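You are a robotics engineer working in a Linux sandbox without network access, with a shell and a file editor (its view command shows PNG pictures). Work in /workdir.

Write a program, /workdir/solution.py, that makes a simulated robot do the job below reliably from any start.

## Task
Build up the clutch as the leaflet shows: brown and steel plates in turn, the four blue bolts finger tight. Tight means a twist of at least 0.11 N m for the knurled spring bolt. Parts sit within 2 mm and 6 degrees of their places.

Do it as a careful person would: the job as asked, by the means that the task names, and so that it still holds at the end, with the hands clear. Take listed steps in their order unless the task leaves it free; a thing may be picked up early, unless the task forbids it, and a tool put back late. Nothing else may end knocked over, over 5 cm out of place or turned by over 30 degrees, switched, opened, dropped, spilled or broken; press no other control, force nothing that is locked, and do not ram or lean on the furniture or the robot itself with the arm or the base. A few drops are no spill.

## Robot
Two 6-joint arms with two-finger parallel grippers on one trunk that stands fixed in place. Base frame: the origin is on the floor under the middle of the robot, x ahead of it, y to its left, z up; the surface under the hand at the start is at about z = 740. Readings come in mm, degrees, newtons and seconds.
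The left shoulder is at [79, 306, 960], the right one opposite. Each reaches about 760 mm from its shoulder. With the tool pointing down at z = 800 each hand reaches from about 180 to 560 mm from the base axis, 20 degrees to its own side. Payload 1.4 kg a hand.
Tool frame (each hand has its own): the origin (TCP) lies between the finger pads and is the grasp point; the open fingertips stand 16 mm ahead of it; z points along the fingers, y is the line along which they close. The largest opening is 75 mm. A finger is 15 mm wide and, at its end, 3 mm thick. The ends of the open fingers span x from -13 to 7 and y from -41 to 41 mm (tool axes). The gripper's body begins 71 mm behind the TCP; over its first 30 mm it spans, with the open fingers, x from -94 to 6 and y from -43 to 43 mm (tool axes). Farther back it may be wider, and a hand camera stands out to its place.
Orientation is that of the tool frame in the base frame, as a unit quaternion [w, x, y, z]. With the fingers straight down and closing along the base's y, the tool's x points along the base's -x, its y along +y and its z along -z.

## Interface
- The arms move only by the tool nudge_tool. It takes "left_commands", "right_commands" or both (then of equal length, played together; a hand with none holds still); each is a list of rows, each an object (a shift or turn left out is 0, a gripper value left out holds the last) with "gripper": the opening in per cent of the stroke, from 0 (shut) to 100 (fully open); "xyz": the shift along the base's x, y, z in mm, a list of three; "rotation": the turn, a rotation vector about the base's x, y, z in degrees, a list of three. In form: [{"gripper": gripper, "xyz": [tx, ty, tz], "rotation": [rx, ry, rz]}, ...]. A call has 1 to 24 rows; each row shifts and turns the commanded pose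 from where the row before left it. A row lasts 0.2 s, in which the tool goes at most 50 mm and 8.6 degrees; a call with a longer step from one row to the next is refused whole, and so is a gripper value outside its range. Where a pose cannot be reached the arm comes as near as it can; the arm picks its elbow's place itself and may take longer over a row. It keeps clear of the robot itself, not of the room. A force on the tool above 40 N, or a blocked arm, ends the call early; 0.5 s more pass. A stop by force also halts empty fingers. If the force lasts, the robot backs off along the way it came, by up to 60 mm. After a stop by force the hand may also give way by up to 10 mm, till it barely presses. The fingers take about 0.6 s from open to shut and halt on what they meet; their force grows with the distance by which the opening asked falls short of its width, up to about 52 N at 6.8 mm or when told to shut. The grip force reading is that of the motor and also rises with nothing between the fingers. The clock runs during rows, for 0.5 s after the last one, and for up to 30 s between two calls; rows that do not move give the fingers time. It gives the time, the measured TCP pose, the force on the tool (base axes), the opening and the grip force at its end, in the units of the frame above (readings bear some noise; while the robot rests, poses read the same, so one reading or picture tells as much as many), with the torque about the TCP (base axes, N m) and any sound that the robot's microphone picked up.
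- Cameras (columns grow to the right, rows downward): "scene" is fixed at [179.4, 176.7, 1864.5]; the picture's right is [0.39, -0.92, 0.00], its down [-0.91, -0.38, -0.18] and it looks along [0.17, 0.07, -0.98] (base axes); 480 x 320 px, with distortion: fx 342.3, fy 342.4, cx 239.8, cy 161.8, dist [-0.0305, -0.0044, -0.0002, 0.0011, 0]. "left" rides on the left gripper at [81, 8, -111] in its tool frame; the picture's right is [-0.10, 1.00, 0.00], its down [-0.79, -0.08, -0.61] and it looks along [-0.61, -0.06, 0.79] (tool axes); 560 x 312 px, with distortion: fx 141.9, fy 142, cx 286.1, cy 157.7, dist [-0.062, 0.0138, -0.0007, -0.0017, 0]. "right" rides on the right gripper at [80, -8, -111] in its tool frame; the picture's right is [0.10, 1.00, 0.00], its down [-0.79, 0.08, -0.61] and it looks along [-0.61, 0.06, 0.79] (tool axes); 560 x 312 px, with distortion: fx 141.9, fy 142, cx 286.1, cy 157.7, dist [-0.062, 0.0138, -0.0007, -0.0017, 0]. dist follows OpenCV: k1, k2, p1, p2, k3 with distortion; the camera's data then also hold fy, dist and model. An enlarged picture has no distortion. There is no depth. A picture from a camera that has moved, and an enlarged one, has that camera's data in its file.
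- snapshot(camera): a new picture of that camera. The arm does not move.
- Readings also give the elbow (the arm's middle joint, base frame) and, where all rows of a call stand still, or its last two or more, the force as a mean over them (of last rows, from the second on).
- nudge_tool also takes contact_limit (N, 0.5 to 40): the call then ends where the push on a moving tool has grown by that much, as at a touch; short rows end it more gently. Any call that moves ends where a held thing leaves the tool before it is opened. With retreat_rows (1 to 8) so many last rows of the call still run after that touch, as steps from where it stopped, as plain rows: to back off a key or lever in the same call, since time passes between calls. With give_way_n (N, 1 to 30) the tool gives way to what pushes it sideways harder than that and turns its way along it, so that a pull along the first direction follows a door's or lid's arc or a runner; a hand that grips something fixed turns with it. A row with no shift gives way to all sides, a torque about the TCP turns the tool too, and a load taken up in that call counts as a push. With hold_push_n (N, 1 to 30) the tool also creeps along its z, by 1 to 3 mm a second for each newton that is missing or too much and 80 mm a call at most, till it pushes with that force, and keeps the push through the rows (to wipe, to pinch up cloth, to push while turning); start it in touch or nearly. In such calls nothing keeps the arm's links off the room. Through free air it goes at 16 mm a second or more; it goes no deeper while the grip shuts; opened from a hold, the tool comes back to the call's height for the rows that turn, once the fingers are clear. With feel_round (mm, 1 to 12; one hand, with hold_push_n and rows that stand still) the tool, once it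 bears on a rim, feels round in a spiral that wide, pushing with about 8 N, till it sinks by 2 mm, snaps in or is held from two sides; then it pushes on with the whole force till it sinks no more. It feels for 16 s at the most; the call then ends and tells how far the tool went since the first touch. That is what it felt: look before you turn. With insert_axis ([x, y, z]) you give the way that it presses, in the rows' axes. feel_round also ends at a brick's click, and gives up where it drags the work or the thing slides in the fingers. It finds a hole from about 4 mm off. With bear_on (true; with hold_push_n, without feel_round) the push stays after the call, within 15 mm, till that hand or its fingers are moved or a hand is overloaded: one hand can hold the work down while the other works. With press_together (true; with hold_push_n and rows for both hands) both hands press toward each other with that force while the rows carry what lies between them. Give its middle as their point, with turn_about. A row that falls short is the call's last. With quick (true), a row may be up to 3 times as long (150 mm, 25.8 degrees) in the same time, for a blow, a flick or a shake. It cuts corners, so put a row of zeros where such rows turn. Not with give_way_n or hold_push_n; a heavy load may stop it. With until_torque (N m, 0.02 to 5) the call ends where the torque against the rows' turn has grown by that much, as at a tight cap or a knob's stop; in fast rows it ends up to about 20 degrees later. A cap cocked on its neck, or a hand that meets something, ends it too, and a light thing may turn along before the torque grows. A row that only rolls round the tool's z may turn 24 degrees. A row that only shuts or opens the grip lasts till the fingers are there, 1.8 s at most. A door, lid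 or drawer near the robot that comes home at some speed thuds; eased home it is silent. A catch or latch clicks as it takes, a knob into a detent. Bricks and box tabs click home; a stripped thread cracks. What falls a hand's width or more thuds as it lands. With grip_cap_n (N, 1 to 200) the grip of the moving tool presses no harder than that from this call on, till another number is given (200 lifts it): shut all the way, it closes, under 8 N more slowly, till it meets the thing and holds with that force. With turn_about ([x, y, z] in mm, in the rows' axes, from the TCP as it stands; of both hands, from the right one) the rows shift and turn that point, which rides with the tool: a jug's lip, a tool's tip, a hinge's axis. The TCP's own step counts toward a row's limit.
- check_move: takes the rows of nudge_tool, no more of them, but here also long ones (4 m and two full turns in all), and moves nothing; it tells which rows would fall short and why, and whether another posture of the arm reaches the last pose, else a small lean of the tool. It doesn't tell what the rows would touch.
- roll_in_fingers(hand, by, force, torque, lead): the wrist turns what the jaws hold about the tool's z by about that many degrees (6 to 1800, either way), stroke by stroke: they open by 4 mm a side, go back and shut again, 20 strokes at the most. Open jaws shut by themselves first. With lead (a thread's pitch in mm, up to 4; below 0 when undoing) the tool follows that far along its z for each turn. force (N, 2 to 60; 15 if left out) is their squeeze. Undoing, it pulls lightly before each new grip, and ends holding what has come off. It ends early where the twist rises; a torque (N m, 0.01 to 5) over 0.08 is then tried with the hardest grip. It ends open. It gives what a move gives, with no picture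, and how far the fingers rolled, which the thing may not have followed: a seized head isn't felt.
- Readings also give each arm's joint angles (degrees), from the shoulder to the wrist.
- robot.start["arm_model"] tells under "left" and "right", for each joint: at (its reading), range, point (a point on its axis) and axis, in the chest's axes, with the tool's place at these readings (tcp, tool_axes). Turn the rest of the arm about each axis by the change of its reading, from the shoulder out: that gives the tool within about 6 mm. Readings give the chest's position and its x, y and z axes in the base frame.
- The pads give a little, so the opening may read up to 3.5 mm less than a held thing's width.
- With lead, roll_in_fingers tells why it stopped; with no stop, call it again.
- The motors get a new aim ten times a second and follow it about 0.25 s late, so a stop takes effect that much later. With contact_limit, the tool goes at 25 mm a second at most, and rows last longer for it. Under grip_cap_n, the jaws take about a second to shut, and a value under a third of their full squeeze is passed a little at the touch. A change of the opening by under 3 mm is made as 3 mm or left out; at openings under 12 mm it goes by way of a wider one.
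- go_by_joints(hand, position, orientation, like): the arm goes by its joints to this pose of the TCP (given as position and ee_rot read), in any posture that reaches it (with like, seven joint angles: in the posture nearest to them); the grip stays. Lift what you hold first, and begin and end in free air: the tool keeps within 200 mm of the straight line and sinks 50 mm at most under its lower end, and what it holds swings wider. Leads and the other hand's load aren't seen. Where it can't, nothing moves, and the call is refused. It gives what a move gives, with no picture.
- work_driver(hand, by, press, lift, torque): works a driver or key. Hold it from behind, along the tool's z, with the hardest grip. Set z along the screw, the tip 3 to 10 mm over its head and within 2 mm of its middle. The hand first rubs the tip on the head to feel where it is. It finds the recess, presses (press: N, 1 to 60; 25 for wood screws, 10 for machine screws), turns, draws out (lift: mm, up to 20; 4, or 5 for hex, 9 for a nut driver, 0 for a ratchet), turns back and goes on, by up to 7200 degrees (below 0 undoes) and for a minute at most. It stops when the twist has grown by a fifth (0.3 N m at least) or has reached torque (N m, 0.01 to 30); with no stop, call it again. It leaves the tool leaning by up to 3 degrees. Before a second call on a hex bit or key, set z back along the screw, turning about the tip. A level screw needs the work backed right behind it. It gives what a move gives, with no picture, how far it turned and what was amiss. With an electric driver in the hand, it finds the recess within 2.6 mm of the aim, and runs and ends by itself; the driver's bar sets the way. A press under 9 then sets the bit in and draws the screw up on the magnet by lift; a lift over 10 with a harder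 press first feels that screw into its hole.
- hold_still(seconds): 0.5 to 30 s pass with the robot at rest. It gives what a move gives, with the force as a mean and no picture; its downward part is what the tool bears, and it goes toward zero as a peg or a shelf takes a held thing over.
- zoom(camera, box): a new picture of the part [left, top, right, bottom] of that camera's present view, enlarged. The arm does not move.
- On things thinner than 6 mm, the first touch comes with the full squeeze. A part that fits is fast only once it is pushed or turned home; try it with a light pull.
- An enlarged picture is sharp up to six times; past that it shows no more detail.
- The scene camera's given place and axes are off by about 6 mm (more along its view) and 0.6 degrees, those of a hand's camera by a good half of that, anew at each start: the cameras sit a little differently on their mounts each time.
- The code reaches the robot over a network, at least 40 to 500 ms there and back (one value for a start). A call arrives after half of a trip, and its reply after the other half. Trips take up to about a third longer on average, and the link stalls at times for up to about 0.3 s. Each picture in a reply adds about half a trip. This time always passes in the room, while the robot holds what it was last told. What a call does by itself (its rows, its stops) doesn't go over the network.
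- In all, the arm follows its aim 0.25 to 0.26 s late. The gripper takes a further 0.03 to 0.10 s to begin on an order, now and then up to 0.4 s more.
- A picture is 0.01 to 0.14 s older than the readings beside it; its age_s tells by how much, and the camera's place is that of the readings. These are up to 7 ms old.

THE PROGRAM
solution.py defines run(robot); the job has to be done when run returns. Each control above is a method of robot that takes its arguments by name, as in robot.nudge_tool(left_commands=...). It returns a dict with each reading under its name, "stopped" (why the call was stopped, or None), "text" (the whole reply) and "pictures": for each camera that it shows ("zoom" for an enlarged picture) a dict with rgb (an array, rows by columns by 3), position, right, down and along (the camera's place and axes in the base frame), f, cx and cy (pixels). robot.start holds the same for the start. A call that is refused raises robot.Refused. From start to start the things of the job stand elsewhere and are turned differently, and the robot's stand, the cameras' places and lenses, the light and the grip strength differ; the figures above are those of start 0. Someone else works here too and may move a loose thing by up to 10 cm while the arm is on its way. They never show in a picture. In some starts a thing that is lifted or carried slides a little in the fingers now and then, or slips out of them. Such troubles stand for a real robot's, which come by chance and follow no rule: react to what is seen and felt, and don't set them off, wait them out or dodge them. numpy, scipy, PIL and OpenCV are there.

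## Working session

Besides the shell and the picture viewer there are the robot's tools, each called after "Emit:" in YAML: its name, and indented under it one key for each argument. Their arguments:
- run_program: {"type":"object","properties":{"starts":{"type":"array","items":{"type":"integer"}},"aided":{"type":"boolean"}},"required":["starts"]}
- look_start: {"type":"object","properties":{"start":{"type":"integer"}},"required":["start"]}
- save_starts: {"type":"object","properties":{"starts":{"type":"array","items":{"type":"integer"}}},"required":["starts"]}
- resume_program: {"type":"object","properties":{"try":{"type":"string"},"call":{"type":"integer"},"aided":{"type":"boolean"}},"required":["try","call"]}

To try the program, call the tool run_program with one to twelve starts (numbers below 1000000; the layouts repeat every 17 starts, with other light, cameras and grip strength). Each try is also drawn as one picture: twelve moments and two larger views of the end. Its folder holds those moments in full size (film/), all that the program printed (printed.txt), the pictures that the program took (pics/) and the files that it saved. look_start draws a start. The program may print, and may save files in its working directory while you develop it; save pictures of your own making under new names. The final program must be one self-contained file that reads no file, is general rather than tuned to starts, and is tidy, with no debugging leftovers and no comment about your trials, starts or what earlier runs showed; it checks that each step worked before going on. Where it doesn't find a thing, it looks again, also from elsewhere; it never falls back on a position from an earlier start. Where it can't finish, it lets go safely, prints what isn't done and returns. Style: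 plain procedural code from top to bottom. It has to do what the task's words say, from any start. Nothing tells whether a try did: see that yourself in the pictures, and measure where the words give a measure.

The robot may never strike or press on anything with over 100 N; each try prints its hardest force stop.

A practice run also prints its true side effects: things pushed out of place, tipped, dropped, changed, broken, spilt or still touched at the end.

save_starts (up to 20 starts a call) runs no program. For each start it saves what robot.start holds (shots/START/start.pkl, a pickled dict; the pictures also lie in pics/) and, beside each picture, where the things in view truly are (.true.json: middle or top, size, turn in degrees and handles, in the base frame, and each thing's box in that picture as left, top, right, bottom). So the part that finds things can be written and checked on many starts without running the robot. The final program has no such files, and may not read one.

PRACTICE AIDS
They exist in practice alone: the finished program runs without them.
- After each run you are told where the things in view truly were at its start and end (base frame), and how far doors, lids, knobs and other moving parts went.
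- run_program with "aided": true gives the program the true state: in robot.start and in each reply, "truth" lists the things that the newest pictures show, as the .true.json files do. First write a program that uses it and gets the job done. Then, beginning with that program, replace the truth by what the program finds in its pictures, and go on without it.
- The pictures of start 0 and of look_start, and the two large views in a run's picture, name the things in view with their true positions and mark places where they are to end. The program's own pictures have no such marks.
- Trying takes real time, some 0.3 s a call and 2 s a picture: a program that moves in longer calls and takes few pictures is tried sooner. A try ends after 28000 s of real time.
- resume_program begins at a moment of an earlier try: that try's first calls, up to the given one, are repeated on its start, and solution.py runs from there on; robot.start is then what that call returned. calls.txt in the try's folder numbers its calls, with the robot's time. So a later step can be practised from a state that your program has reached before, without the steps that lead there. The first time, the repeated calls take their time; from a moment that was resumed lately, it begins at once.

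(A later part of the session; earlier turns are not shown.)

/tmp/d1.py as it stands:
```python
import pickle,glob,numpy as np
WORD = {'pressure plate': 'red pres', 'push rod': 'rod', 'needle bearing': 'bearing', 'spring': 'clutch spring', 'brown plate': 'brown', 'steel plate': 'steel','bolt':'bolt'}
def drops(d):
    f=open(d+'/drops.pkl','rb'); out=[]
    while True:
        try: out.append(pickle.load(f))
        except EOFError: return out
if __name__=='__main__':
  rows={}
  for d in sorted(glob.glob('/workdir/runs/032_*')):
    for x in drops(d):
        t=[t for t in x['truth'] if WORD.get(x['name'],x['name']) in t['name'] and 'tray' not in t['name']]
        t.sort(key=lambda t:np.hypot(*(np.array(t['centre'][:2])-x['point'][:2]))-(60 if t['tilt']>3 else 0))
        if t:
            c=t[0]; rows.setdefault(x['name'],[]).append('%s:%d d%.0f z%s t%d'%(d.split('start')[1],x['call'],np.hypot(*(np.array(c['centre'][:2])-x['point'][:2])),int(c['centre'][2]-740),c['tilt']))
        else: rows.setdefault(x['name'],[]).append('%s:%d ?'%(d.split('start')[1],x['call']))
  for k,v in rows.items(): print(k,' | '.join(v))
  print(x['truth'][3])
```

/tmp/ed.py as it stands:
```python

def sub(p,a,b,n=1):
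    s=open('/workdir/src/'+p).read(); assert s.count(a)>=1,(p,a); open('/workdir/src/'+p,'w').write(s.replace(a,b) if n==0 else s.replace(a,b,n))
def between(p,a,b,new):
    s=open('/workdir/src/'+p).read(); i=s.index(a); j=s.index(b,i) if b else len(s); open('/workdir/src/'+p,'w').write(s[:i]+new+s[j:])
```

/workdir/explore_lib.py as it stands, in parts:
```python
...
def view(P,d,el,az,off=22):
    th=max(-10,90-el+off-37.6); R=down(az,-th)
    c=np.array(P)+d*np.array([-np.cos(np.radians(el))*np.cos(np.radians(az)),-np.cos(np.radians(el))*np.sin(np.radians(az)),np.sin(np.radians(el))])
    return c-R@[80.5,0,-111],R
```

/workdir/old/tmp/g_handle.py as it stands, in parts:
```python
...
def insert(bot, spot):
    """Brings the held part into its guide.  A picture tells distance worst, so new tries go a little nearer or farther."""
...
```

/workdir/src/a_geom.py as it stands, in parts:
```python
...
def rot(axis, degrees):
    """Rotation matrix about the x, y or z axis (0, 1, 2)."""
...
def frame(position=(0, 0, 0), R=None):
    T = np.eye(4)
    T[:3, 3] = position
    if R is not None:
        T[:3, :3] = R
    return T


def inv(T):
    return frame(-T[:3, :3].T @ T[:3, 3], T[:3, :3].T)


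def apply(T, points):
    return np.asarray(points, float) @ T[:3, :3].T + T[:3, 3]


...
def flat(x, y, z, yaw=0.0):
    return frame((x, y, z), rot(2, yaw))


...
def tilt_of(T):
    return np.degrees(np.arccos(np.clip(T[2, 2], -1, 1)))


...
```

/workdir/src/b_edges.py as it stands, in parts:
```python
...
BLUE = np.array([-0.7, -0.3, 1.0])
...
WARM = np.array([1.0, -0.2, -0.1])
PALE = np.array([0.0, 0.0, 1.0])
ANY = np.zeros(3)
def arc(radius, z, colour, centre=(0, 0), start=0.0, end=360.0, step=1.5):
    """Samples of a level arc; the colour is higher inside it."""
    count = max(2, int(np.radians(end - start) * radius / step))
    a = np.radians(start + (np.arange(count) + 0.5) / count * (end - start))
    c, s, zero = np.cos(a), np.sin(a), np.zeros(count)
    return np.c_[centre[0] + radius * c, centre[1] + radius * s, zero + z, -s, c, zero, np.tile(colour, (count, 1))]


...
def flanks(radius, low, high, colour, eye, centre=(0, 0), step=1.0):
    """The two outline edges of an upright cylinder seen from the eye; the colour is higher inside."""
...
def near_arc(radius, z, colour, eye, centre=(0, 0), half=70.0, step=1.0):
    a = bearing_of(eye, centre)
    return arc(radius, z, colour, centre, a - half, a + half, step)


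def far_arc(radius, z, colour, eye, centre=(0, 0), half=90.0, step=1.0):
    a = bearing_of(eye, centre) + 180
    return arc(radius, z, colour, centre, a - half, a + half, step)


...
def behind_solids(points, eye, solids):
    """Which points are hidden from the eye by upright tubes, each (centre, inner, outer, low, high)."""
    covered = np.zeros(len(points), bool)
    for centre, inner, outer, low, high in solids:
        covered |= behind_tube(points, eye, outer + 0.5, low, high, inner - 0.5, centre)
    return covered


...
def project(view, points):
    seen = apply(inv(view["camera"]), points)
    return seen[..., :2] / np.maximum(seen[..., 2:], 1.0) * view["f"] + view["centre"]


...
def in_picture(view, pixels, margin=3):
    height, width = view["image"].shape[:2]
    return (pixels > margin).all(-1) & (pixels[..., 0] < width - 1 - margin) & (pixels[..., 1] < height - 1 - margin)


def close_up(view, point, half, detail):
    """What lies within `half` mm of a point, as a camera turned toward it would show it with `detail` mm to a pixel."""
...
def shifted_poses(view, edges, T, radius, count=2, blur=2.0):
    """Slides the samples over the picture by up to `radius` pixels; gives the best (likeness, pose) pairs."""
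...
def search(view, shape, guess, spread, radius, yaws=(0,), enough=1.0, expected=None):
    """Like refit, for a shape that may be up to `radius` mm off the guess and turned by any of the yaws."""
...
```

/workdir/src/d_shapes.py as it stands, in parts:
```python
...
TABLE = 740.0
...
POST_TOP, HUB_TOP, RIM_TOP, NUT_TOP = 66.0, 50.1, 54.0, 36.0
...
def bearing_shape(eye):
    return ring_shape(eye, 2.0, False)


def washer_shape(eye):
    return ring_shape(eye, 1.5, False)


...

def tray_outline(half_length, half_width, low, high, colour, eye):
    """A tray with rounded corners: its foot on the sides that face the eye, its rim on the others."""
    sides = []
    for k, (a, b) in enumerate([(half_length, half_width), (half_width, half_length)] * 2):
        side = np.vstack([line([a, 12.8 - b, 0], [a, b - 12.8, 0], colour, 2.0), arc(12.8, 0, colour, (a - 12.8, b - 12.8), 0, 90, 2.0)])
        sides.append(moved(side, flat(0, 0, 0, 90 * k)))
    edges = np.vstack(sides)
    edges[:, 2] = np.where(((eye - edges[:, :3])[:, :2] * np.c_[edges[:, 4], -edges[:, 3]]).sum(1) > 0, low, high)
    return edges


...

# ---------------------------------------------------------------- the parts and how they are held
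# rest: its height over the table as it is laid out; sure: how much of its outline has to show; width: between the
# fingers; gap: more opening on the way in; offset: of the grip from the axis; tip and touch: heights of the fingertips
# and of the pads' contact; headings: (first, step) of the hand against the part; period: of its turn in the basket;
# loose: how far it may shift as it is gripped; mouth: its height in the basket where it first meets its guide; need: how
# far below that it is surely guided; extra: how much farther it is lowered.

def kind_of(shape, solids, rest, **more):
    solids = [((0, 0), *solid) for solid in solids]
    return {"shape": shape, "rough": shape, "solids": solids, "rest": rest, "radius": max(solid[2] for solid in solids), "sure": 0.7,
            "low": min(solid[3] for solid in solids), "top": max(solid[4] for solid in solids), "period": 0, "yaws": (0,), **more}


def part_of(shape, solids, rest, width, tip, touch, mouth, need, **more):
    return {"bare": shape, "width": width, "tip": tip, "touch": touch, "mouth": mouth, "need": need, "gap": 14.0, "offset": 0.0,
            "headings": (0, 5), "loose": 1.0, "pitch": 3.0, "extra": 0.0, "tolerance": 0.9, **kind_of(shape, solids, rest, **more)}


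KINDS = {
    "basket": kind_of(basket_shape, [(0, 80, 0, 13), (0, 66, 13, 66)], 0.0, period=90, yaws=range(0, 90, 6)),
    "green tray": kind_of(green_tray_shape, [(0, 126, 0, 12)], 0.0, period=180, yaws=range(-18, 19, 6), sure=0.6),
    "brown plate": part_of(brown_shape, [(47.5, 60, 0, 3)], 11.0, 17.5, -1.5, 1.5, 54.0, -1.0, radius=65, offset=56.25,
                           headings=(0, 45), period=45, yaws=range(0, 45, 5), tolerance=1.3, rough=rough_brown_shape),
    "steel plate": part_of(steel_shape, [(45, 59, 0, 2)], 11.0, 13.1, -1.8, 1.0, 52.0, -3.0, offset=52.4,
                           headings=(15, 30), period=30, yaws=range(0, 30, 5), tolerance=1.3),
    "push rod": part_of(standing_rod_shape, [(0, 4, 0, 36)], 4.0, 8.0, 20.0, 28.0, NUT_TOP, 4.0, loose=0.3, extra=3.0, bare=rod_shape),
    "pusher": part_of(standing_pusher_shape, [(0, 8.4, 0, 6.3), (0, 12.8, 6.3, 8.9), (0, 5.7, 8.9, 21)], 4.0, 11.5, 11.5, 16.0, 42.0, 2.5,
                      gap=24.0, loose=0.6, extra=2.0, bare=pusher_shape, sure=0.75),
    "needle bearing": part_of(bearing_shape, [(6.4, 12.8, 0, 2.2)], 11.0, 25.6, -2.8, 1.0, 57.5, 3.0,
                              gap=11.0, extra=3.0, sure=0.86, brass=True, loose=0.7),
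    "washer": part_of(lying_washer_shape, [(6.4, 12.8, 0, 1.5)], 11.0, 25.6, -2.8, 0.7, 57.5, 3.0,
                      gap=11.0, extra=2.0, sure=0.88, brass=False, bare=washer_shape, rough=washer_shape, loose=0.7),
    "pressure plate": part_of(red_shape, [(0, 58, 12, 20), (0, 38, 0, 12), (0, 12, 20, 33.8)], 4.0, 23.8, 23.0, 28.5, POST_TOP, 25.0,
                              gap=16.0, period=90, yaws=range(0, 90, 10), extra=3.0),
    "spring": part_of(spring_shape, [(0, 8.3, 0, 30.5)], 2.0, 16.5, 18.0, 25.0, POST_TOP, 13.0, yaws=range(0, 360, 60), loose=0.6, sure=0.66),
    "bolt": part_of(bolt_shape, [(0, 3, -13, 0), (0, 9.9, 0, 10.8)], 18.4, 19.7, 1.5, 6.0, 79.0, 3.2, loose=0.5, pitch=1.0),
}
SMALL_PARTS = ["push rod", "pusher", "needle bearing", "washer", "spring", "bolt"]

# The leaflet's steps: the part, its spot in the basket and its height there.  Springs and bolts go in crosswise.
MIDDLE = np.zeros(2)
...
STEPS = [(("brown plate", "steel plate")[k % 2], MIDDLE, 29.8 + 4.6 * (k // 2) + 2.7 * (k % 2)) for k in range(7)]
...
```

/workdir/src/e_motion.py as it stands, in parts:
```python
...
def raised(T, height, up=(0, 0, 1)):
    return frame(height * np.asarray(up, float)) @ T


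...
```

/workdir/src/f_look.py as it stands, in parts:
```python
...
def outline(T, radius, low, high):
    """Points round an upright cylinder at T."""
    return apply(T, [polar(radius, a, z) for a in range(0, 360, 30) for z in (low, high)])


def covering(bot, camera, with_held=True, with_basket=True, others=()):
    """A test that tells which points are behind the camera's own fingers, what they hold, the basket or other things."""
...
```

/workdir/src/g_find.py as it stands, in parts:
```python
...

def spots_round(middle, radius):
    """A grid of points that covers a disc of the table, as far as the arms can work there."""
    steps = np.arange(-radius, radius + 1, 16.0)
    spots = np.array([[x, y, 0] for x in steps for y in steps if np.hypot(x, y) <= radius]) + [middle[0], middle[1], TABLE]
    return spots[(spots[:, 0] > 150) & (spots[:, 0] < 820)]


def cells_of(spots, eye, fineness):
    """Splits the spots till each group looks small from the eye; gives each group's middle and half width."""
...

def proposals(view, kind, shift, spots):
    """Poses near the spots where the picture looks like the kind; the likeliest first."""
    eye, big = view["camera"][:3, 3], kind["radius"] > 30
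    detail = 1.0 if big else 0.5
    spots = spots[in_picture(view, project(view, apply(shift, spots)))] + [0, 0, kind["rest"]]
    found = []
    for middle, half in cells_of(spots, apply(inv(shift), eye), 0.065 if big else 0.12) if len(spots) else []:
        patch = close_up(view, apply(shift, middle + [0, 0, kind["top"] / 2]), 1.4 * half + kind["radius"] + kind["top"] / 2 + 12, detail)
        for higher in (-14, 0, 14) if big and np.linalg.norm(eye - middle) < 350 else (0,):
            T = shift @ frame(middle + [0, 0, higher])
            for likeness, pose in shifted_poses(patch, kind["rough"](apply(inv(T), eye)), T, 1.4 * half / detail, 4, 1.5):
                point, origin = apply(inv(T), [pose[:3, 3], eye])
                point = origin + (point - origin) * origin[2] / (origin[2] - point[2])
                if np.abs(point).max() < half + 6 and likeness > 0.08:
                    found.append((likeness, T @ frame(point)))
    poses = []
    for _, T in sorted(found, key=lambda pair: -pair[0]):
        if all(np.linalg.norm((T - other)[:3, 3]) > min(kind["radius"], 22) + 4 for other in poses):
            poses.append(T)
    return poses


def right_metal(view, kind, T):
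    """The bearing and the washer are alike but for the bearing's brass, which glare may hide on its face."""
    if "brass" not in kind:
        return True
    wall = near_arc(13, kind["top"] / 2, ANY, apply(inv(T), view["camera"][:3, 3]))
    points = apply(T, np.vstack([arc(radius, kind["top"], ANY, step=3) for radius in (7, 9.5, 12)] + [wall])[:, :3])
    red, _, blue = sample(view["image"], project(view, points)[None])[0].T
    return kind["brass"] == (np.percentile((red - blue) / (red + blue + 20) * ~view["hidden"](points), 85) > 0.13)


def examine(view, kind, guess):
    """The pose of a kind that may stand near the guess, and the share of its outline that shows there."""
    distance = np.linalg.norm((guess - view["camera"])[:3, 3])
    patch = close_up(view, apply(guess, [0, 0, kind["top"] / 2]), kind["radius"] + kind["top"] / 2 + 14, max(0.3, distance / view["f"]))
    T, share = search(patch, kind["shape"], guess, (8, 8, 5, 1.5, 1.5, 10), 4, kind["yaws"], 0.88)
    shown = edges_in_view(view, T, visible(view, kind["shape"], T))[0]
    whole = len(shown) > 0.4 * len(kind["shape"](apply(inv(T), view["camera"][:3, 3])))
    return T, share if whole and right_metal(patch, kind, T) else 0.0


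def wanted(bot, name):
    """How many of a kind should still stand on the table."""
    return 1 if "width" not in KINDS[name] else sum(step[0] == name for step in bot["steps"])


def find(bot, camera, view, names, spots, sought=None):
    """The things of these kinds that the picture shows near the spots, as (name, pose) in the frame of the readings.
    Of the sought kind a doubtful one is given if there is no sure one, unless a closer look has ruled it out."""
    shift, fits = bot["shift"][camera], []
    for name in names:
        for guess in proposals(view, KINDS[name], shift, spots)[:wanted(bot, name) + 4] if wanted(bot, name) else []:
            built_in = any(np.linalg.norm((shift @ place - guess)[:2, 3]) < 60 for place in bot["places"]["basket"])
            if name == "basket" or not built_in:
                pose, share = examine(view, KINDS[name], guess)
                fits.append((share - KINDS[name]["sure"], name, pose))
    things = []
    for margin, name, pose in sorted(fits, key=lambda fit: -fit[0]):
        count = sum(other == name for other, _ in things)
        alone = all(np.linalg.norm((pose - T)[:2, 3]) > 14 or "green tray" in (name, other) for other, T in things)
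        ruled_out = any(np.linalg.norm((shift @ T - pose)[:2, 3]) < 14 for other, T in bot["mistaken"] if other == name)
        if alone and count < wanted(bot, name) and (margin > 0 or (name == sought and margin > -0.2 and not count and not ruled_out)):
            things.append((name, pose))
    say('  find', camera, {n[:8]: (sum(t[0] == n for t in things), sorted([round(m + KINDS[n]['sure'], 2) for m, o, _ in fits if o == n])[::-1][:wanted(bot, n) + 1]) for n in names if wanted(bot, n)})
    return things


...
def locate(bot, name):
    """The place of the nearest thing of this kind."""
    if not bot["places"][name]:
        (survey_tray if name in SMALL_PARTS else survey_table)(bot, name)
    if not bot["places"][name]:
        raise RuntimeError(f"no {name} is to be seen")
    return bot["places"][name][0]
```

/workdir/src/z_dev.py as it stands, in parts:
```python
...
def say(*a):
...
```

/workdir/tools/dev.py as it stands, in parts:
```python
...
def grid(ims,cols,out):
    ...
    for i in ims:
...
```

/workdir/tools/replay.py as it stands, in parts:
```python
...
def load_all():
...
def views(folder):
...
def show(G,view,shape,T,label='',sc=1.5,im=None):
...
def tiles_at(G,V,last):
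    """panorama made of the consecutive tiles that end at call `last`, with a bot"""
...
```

View /tmp/m.png

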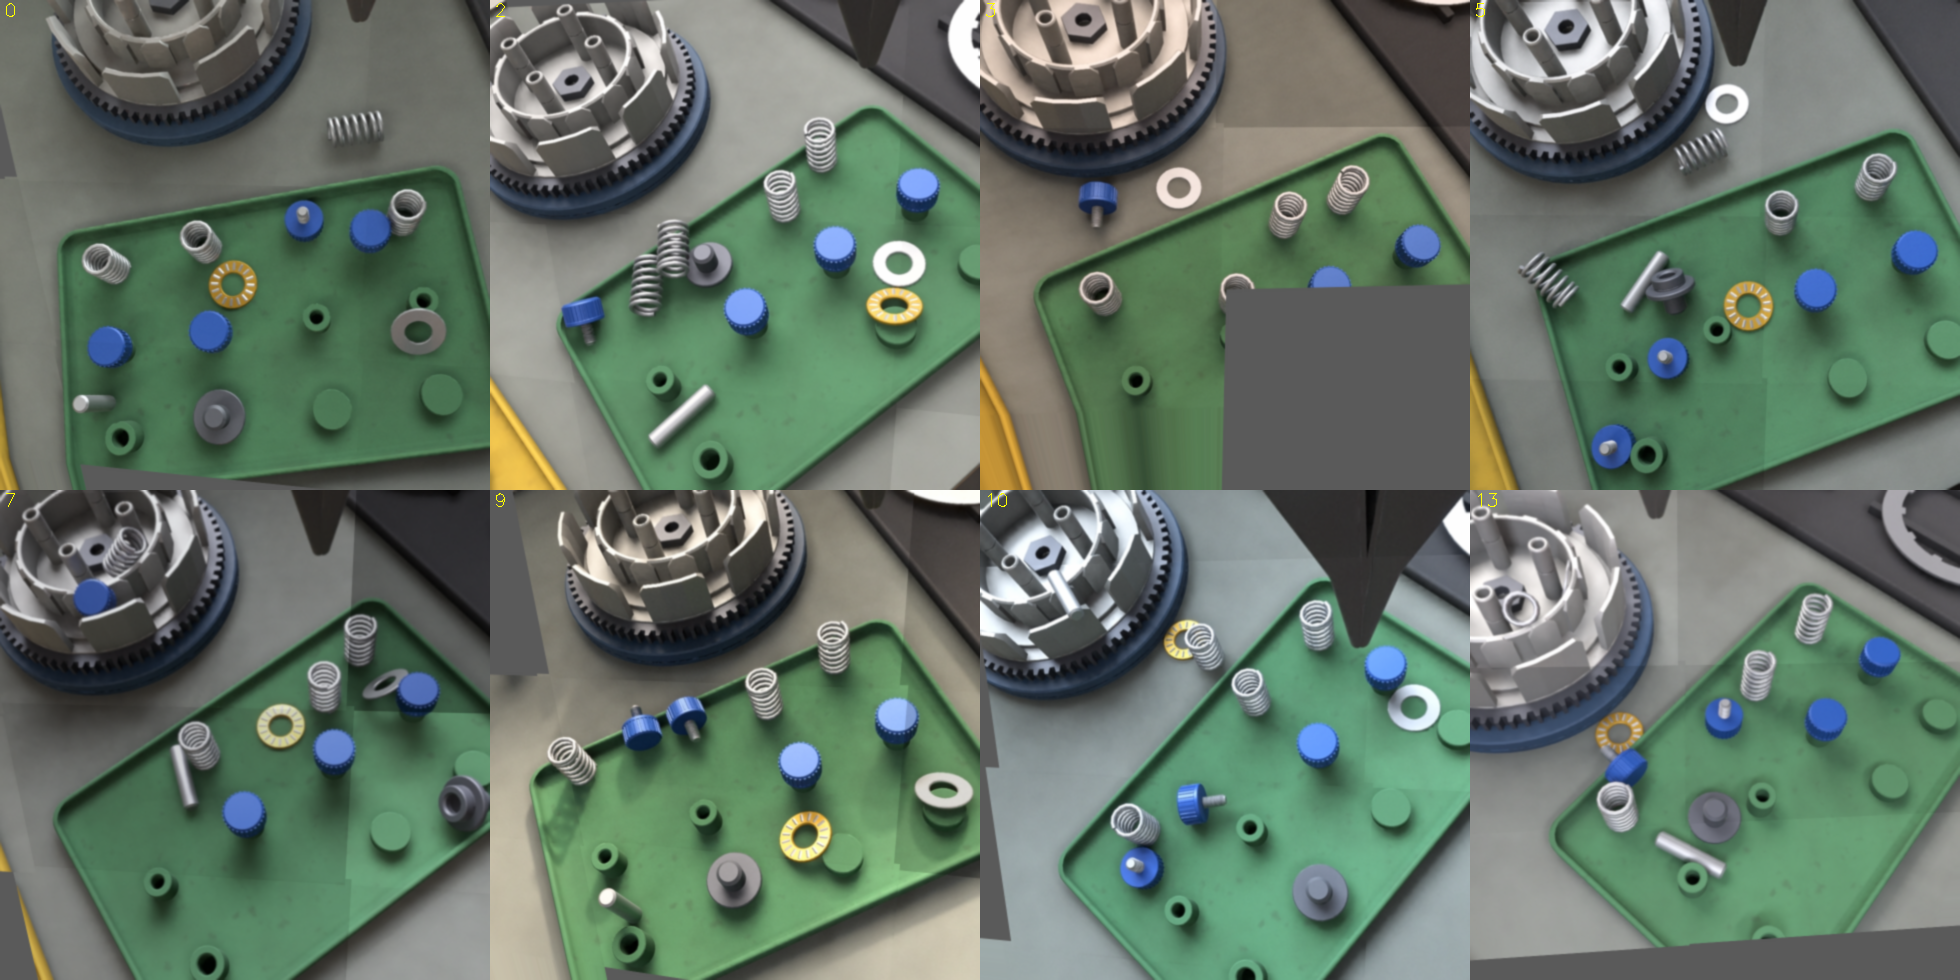

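```bash
cd /workdir; cp -r src old/src_1815; cat > /tmp/e1.py <<'E'
exec(open('/tmp/ed.py').read())
# ---- shapes
sub('b_edges.py',"PALE = np.array","BRASS = np.array([1.0, -0.8, -0.2])\nPALE = np.array")
sub('d_shapes.py','''def washer_shape(eye):''','''def lying_bearing_shape(eye):
    """From low down its bright chamfer makes the face look too wide, so the wall and the foot count most."""
    if eye[2] >= 0.55 * np.hypot(*eye[:2]):
        return bearing_shape(eye)
    return np.vstack([near_arc(12.7, 1.9, WARM, eye, half=60, step=1.5), far_arc(12.9, 2.0, WARM, eye, half=88),
                      near_arc(12.9, 0.1, BRASS, eye, half=88), near_arc(6.6, 2.0, -WARM, eye, half=60, step=1.5),
                      flanks(13, 0.3, 1.8, BRASS, eye, step=0.06)])


def washer_shape(eye):''')
sub('d_shapes.py','''def tray_outline(''','''def turned_shape(eye, solids, colours):
    """The outline of a part made of coaxial cylinders and tubes, seen from any side."""
    edges = []
    for (_, inner, outer, low, high), colour in zip(solids, colours):
        near = np.degrees(np.arccos(outer / max(outer, np.hypot(*eye[:2]))))
        edges.append(flanks(outer, low + 0.6, high - 0.6, colour, eye, step=0.7))
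        for z, outward in ((low, -1), (high, 1)):
            side = np.sign(eye[2] - z)
            edges.append(near_arc(outer - 0.2, z, ANY if side == outward else side * colour, eye, half=near, step=0.7 + (side == outward)))
            if side == outward:
                edges += [far_arc(outer - 0.2, z, side * colour, eye, half=180 - near, step=0.7)] + [arc(inner, z, -side * colour, step=0.7)] * (inner > 0)
    edges = np.vstack(edges)
    return edges[~behind_solids(edges[:, :3], eye, [(centre, inner + 1.2 * (inner > 0), outer - 1.2, low + 0.3, high - 0.3)
                                                    for centre, inner, outer, low, high in solids])]


def tray_outline(''')
between('d_shapes.py','# ---------------------------------------------------------------- the parts and how','SMALL_PARTS =','''# ---------------------------------------------------------------- the parts and how they are held
# shape, bare, rough: its edges where it is laid out, anywhere else, and for a first search; rest: its height over the table
# as it is laid out; sure: how much of its outline has to show; width: between the fingers; gap: more opening on the way in;
# offset: of the grip from the axis; tip and touch: heights of the fingertips and of the pads' contact; headings: (first,
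# step) of the hand against the part; period: of its turn in the basket; loose: how far it may shift as it is gripped;
# mouth: its height in the basket where it first meets its guide; need: how far below that it is surely guided; extra: how
# much farther it is lowered; stands: the parts on whose places it can be set down; tilts: how it may lie after a fall.

def kind_of(name, shape, solids, rest, **more):
    solids = [((0, 0), *solid) for solid in solids]
    return {"name": name, "shape": shape, "rough": shape, "solids": solids, "rest": rest, "sure": 0.7, "period": 0, "yaws": (0,),
            "radius": max(solid[2] for solid in solids), "low": min(solid[3] for solid in solids), "top": max(solid[4] for solid in solids),
            "fallen": False, **more}


def part_of(name, shape, solids, rest, width, tip, touch, mouth, need, **more):
    return {"bare": shape, "width": width, "tip": tip, "touch": touch, "mouth": mouth, "need": need, "gap": 14.0, "offset": 0.0,
            "headings": (0, 5), "loose": 1.0, "pitch": 3.0, "extra": 0.0, "tolerance": 0.9, "stands": [], "tilts": (0, 90),
            **kind_of(name, shape, solids, rest, **more)}


PLATE = {"tolerance": 1.3, "stands": ["steel plate", "brown plate"], "tilts": (0, 14, 27, 40)}
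RING = {"gap": 11.0, "loose": 0.7, "stands": ["needle bearing"], "tilts": (0, 28, 45)}
KINDS = {kind["name"]: kind for kind in [
    kind_of("basket", basket_shape, [(0, 80, 0, 13), (0, 66, 13, 66)], 0.0, period=90, yaws=range(0, 90, 6)),
    kind_of("green tray", green_tray_shape, [(0, 126, 0, 12)], 0.0, period=180, yaws=range(-18, 19, 6), sure=0.6),
    part_of("brown plate", brown_shape, [(47.5, 60, 0, 3)], 11.0, 17.5, -1.5, 1.5, 54.0, -1.0, radius=65, offset=56.25,
            headings=(0, 45), period=45, yaws=range(0, 45, 5), rough=rough_brown_shape, **PLATE),
    part_of("steel plate", steel_shape, [(45, 59, 0, 2)], 11.0, 13.1, -1.8, 1.0, 52.0, -3.0, offset=52.4,
            headings=(15, 30), period=30, yaws=range(0, 30, 5), **PLATE),
    part_of("push rod", standing_rod_shape, [(0, 4, 0, 36)], 4.0, 8.0, 20.0, 28.0, NUT_TOP, 4.0, loose=0.3, extra=3.0, bare=rod_shape),
    part_of("pusher", standing_pusher_shape, [(0, 8.4, 0, 6.3), (0, 12.8, 6.3, 8.9), (0, 5.7, 8.9, 21)], 4.0, 11.5, 11.5, 16.0, 42.0, 2.5,
            gap=24.0, loose=0.6, extra=2.0, bare=pusher_shape, sure=0.75, stands=["pusher"], tilts=(0, 123, 180)),
    part_of("needle bearing", lying_bearing_shape, [(6.4, 12.8, 0, 2.2)], 11.0, 25.6, -2.8, 1.0, 57.5, 3.0,
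            extra=3.0, sure=0.86, brass=True, bare=bearing_shape, rough=bearing_shape, **RING),
    part_of("washer", lying_washer_shape, [(6.4, 12.8, 0, 1.5)], 11.0, 25.6, -2.8, 0.7, 57.5, 3.0,
            extra=2.0, sure=0.88, brass=False, bare=washer_shape, rough=washer_shape, **RING),
    part_of("pressure plate", red_shape, [(0, 58, 12, 20), (0, 38, 0, 12), (0, 12, 20, 33.8)], 4.0, 23.8, 23.0, 28.5, POST_TOP, 25.0,
            gap=16.0, period=90, yaws=range(0, 90, 10), extra=3.0, stands=PLATE["stands"], tilts=(0, 14, 27)),
    part_of("spring", spring_shape, [(0, 8.3, 0, 30.5)], 2.0, 16.5, 18.0, 25.0, POST_TOP, 13.0, yaws=range(0, 360, 60), loose=0.6,
            sure=0.66, stands=["pusher"]),
    part_of("bolt", bolt_shape, [(0, 3, -13, 0), (0, 9.9, 0, 10.8)], 18.4, 19.7, 1.5, 6.0, 79.0, 3.2, loose=0.5, pitch=1.0,
            tilts=(0, 65, 90, 115, 180)),
]}
''')
# ---- finder
between('g_find.py','def proposals(','def right_metal','''def proposals(view, kind, shift, spots, attitudes):
    """Poses near the spots where the picture looks like the kind in one of these attitudes over the table, each with its likeness."""
    eye, big = view["camera"][:3, 3], kind["radius"] > 30
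    detail = 1.0 if big else 0.5
    height = np.mean([middle_of(kind, attitude)[2] for attitude in attitudes])
    spots = spots[in_picture(view, project(view, apply(shift, spots)))]
    found = []
    for middle, half in cells_of(spots, apply(inv(shift), eye), 0.065 if big else 0.12) if len(spots) else []:
        patch = close_up(view, apply(shift, middle + [0, 0, height]), 1.4 * half + kind["radius"] + kind["top"] / 2 + 12, detail)
        for higher in (-14, 0, 14) if big and np.linalg.norm(eye - middle) < 350 else (0,):
            for attitude in attitudes:
                level, turned = shift @ frame(middle + attitude[:3, 3] + [0, 0, higher]), frame(R=attitude[:3, :3])
                edges = kind["rough"](apply(inv(level @ turned), eye))
                for likeness, pose in shifted_poses(patch, edges, level @ turned, 1.4 * half / detail, 4, 1.5):
                    point, origin = apply(inv(level), [pose[:3, 3], eye])
                    point = origin + (point - origin) * origin[2] / (origin[2] - point[2])
                    if np.abs(point).max() < half + 6 and likeness > 0.08:
                        found.append((likeness, level @ frame(point) @ turned))
    poses = []
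    for likeness, T in sorted(found, key=lambda pair: -pair[0]):
        if all(np.linalg.norm((T - other)[:3, 3]) > min(kind["radius"], 22) + 4 for _, other in poses):
            poses.append((likeness, T))
    return poses


''')
sub('g_find.py','def spots_round(','''def middle_of(kind, T):
    return apply(T, [0, 0, (kind["low"] + kind["top"]) / 2])


def spots_round(''')
sub('g_find.py','''for guess in proposals(view, KINDS[name], shift, spots)[:wanted(bot, name) + 4] if wanted(bot, name) else []:''',
'''upright = [flat(0, 0, KINDS[name]["rest"])]
        for _, guess in proposals(view, KINDS[name], shift, spots, upright)[:wanted(bot, name) + 4] if wanted(bot, name) else []:''')
sub('g_find.py','''    T, share = search(patch, kind["shape"], guess, (8, 8, 5, 1.5, 1.5, 10), 4, kind["yaws"], 0.88)''','''    tilt = 8 if kind["fallen"] else 1.5
    T, share = search(patch, kind["shape"], guess, (8, 8, 5, tilt, tilt, 10), 4, kind["yaws"], 0.88)''')
sub('g_find.py','close_up(view, apply(guess, [0, 0, kind["top"] / 2]), kind','close_up(view, middle_of(kind, guess), kind')
open('/workdir/src/ga_fallen.py','w').write('''

# ---------------------------------------------------------------- finding a part that has fallen

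def lowest_of(part, T):
    return min(outline(T, outer, low, high)[:, 2].min() for _, _, outer, low, high in part["solids"])


def fallen_part(name, tilt):
    """How a part looks and is gripped that lies on a floor with this tilt."""
    part = KINDS[name]
    colours = [BLUE if name == "bolt" and outer > 5 else ANY for _, _, outer, _, _ in part["solids"]]
    shape = part["bare"] if name == "spring" or name not in SMALL_PARTS else lambda eye: turned_shape(eye, part["solids"], colours)
    changes = {"fallen": True, "shape": shape, "rough": shape if name in SMALL_PARTS else part["rough"], "loose": 1.5, "pitch": 6.0, "gap": 12.0}
    if part["tip"] < 0:
        changes.update(tip=0.0, press=3.0)
    if name == "pusher" and tilt > 50:
        changes.update(width=25.6, touch=7.6)
    return {**part, **changes}


def attitudes_of(part, tilt, floor):
    """The poses of a part with this tilt that rests on a floor, with its middle over the origin."""
    directions = range(0, 360, 45 if tilt < 50 else 20) if tilt % 180 else (0,)
    poses = [frame(R=rot(2, direction) @ rot(1, tilt)) @ frame(-middle_of(part, np.eye(4))) for direction in directions]
    return [raised(T, floor - lowest_of(part, T)) for T in poses]


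def in_its_place(bot, name, place):
    """Whether a part stands where one of its kind was laid out or is built in."""
    known = bot["places"][name] + [T @ flat(*spot, 0) for T in bot["places"]["basket"] for other, spot, _ in STEPS if other == name]
    return tilt_of(place) < 9 and any(np.linalg.norm((T - place)[:2, 3]) < (12 if name in SMALL_PARTS else 28) for T in known)


def find_fallen(bot, hand, view, name, spots):
    """The place of a part of this kind that lies about near the spots, on the table or on the work; None if there is none."""
    shift, fits = bot["shift"][hand], []
    on_basket = np.linalg.norm(spots[:, :2] - locate(bot, "basket")[:2, 3], axis=1) < 62
    for floor, where in ((3, spots[~on_basket]), (50, spots[on_basket])):
        shown = {**view, "hidden": covering(bot, hand, with_basket=floor < 10 and name in SMALL_PARTS)}
        for tilt in KINDS[name]["tilts"]:
            part = fallen_part(name, tilt)
            guesses = [T for _, T in proposals(shown, part, shift, where, attitudes_of(part, tilt, floor)) if not in_its_place(bot, name, inv(shift) @ T)]
            fits += [examine(shown, part, guess) for guess in guesses[:4]]
    fits = sorted([(share, inv(shift) @ T) for T, share in fits if not in_its_place(bot, name, inv(shift) @ T)], key=lambda fit: -fit[0])
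    say('  fallen', name, [(round(s, 2), (middle_of(KINDS[name], T) - [0, 0, TABLE]).round().tolist(), round(tilt_of(T))) for s, T in fits[:5]])
    return fits[0][1] if fits and fits[0][0] > KINDS[name]["sure"] else None
''')
E
python3 /tmp/e1.py; cat > /tmp/d4.py <<'E'
import sys; sys.path.insert(0,'/workdir/tools'); sys.path.insert(0,'/tmp')
from replay import *
from d1 import drops,WORD
G=load_all(); ims=[]; names=sys.argv[1].split(','); 
for s in (0,2,3,5,7,9,10,13):
    d='/workdir/runs/032_start%d'%s; V=views(d)
    for x in drops(d):
        if x['name'] not in names: continue
        name=x['name']; bot,view=tiles_at(G,V,x['call'])
        bot['places']={**{k:[] for k in G['KINDS']},**bot['places']}; bot['held']={'left':None}
        sh=bot['shift']['left']; out=[]
        tr=[t for t in x['truth'] if WORD.get(name,name) in t['name'] and 'tray' not in t['name']]
        G['say']=lambda *a: out.append(a[2])
        t0=time.time(); T=G['find_fallen'](bot,'left',view,name,G['spots_round'](x['point'],150)); dt=time.time()-t0
        print(s,name[:6],'%.0fs'%dt,' '.join('%.2f(%d,%d,%d)t%d'%(a,*b,c) for a,b,c in out[0][:4]),'|',' '.join(sorted({'(%d,%d,%d)t%d'%(t['centre'][0],t['centre'][1],t['centre'][2]-740,t['tilt']) for t in tr if t['tilt']>0 or name!='spring'})),flush=True)
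        if T is not None:
            part=G['fallen_part'](name,G['tilt_of'](T)); big=part['radius']>30
            p=G['close_up'](view,G['middle_of'](part,sh@T),85 if big else 30,0.85 if big else 0.3)
            ims.append(show(G,p,part['shape'],sh@T,'%d %.2f t%d'%(s,out[0][0][0],G['tilt_of'](T)),1.2))
grid(ims,8,sys.argv[2])
E
(python3 /tmp/d4.py "bolt,push rod" /tmp/m1.png > /tmp/o1.txt 2>&1 &) ; python3 /tmp/d4.py "pusher,needle bearing,washer" /tmp/m2.png; sleep 20; cat /tmp/o1.txt
```

```text
0 pusher 6s 0.76(269,275,18)t12 0.67(262,224,21)t6 0.65(361,258,6)t169 0.64(269,275,17)t172 | (269,323,14)t0
0 needle 6s 0.88(343,305,6)t21 0.88(343,305,6)t2 0.88(343,305,7)t26 0.00(371,316,-3)t12 | (333,301,5)t180
0 washer 6s 0.83(280,326,19)t9 0.81(293,223,16)t39 0.81(293,223,17)t39 0.80(445,315,60)t58 | (283,218,12)t39
2 pusher 9s 0.81(435,77,11)t5 0.63(436,77,6)t176 0.60(554,41,68)t125 0.58(446,15,13)t1 | (441,87,14)t0
2 needle 6s 0.66(356,21,7)t30 0.55(352,26,15)t14 0.00(345,-23,12)t4 0.00(437,77,8)t3 | (362,33,11)t27
2 washer 5s 0.95(373,3,4)t1 0.89(372,3,4)t1 0.83(373,2,3)t53 0.82(582,43,68)t44 | (379,13,5)t180
3 pusher 9s 0.89(285,139,10)t7 0.76(267,99,10)t14 0.73(286,138,4)t168 0.64(263,47,13)t4 | (283,138,14)t0
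3 needle 6s 0.92(289,75,3)t2 0.82(289,75,4)t38 0.79(289,75,4)t40 0.00(262,47,9)t3 | (286,75,5)t180
3 washer 6s 0.88(404,130,0)t1 0.85(404,131,0)t51 0.83(404,131,0)t52 0.83(530,133,63)t42 | (402,129,1)t180
5 pusher 8s 0.58(358,289,6)t175 0.57(345,183,9)t166 0.57(349,177,-2)t10 0.56(357,236,-6)t155 | (331,246,14)t123
5 needle 6s 0.93(309,221,6)t12 0.92(309,221,6)t10 0.90(309,221,6)t2 0.00(250,143,14)t1 | (311,220,5)t180
5 washer 5s 0.94(422,178,0)t1 0.92(423,178,-1)t1 0.91(543,277,53)t44 0.90(421,179,2)t60 | (423,177,1)t180
7 pusher 8s 0.65(315,84,17)t7 0.61(318,30,12)t1 0.58(315,84,16)t126 0.58(318,29,10)t116 | (311,56,14)t123
7 needle 5s 0.84(395,94,4)t3 0.82(394,94,5)t3 0.79(394,94,6)t50 0.00(575,114,4)t0 | (401,103,5)t0
7 washer 4s 0.93(474,133,60)t48 0.90(567,126,62)t38 0.85(570,122,61)t37 0.84(563,90,54)t46 | (384,47,14)t133
9 pusher 7s 0.78(381,194,13)t6 0.70(372,144,11)t122 0.66(372,144,12)t4 0.65(383,194,1)t178 | (373,194,14)t0
9 washer 6s 0.99(480,163,16)t55 0.92(521,162,61)t44 0.90(482,119,14)t54 0.81(620,155,59)t35 | (373,88,10)t153
10 pusher 6s 0.84(250,137,16)t1 0.82(250,84,14)t10 0.70(250,84,10)t174 0.64(250,33,18)t6 | (264,147,14)t0
10 needle 5s 0.77(403,76,0)t5 0.76(404,76,-1)t4 0.00(439,85,-4)t6 0.00(465,88,4)t0 | (416,87,1)t180
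10 washer 4s 1.00(273,34,6)t1 0.94(274,33,5)t45 0.89(273,34,7)t47 0.69(354,12,-6)t25 | (288,44,5)t180
13 pusher 8s 0.78(368,55,15)t4 0.65(311,-16,13)t175 0.63(311,-67,18)t4 0.63(540,-1,44)t127 | (370,68,14)t0
13 needle 5s 0.62(440,49,0)t3 0.00(411,-91,7)t10 0.00(406,82,2)t11 0.00(572,-14,4)t0 | (441,63,1)t0
13 washer 4s 0.88(584,28,61)t36 0.80(547,10,57)t44 0.79(560,46,60)t42 0.74(583,76,55)t46 | (507,30,42)t72
0 push r 5s 0.86(246,322,18)t7 0.84(396,350,-8)t91 0.83(397,351,-10)t96 0.82(382,235,-11)t92 | (290,380,22)t0
0 bolt 18s 1.00(326,370,20)t1 0.98(305,217,20)t1 0.97(319,319,21)t1 0.95(363,259,20)t177 | 
0 bolt 17s 1.00(326,370,18)t1 0.99(319,318,20)t1 0.96(346,230,12)t7 0.93(362,259,21)t177 | 
2 push r 5s 0.91(470,116,-5)t85 0.90(470,116,-4)t95 0.74(559,78,43)t96 0.72(562,77,40)t90 | (394,128,21)t26
2 bolt 18s 0.98(393,27,15)t4 0.91(390,-26,14)t3 0.89(395,80,15)t6 0.89(393,-32,19)t79 | 
2 bolt 17s 0.97(392,27,17)t4 0.91(390,-26,15)t4 0.89(394,80,16)t6 0.86(399,77,20)t60 | 
3 push r 5s 0.77(241,140,32)t5 0.70(457,164,79)t2 0.62(449,187,55)t2 0.58(449,101,16)t88 | (293,194,22)t0
3 bolt 17s 0.81(396,144,8)t90 0.80(399,143,3)t94 0.78(410,140,5)t88 0.71(319,143,14)t54 | 
3 bolt 16s 0.86(398,144,6)t94 0.83(398,144,5)t94 0.82(424,90,3)t69 0.80(410,140,4)t86 | 
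5 push r 5s 0.93(451,228,74)t3 0.87(328,285,29)t1 0.77(357,291,16)t5 0.68(468,222,55)t97 | (332,284,22)t0
5 bolt 18s 1.00(276,311,10)t1 0.99(298,190,18)t1 0.98(293,138,16)t1 0.95(303,243,20)t2 | 
5 bolt 13s 1.00(302,270,10)t4 0.99(298,191,19)t2 0.99(277,312,10)t7 0.98(293,138,17)t1 | 
7 push r 4s 0.87(549,71,11)t4 0.85(479,-16,21)t87 0.83(488,-30,7)t95 0.81(543,74,15)t5 | (406,162,8)t90
```

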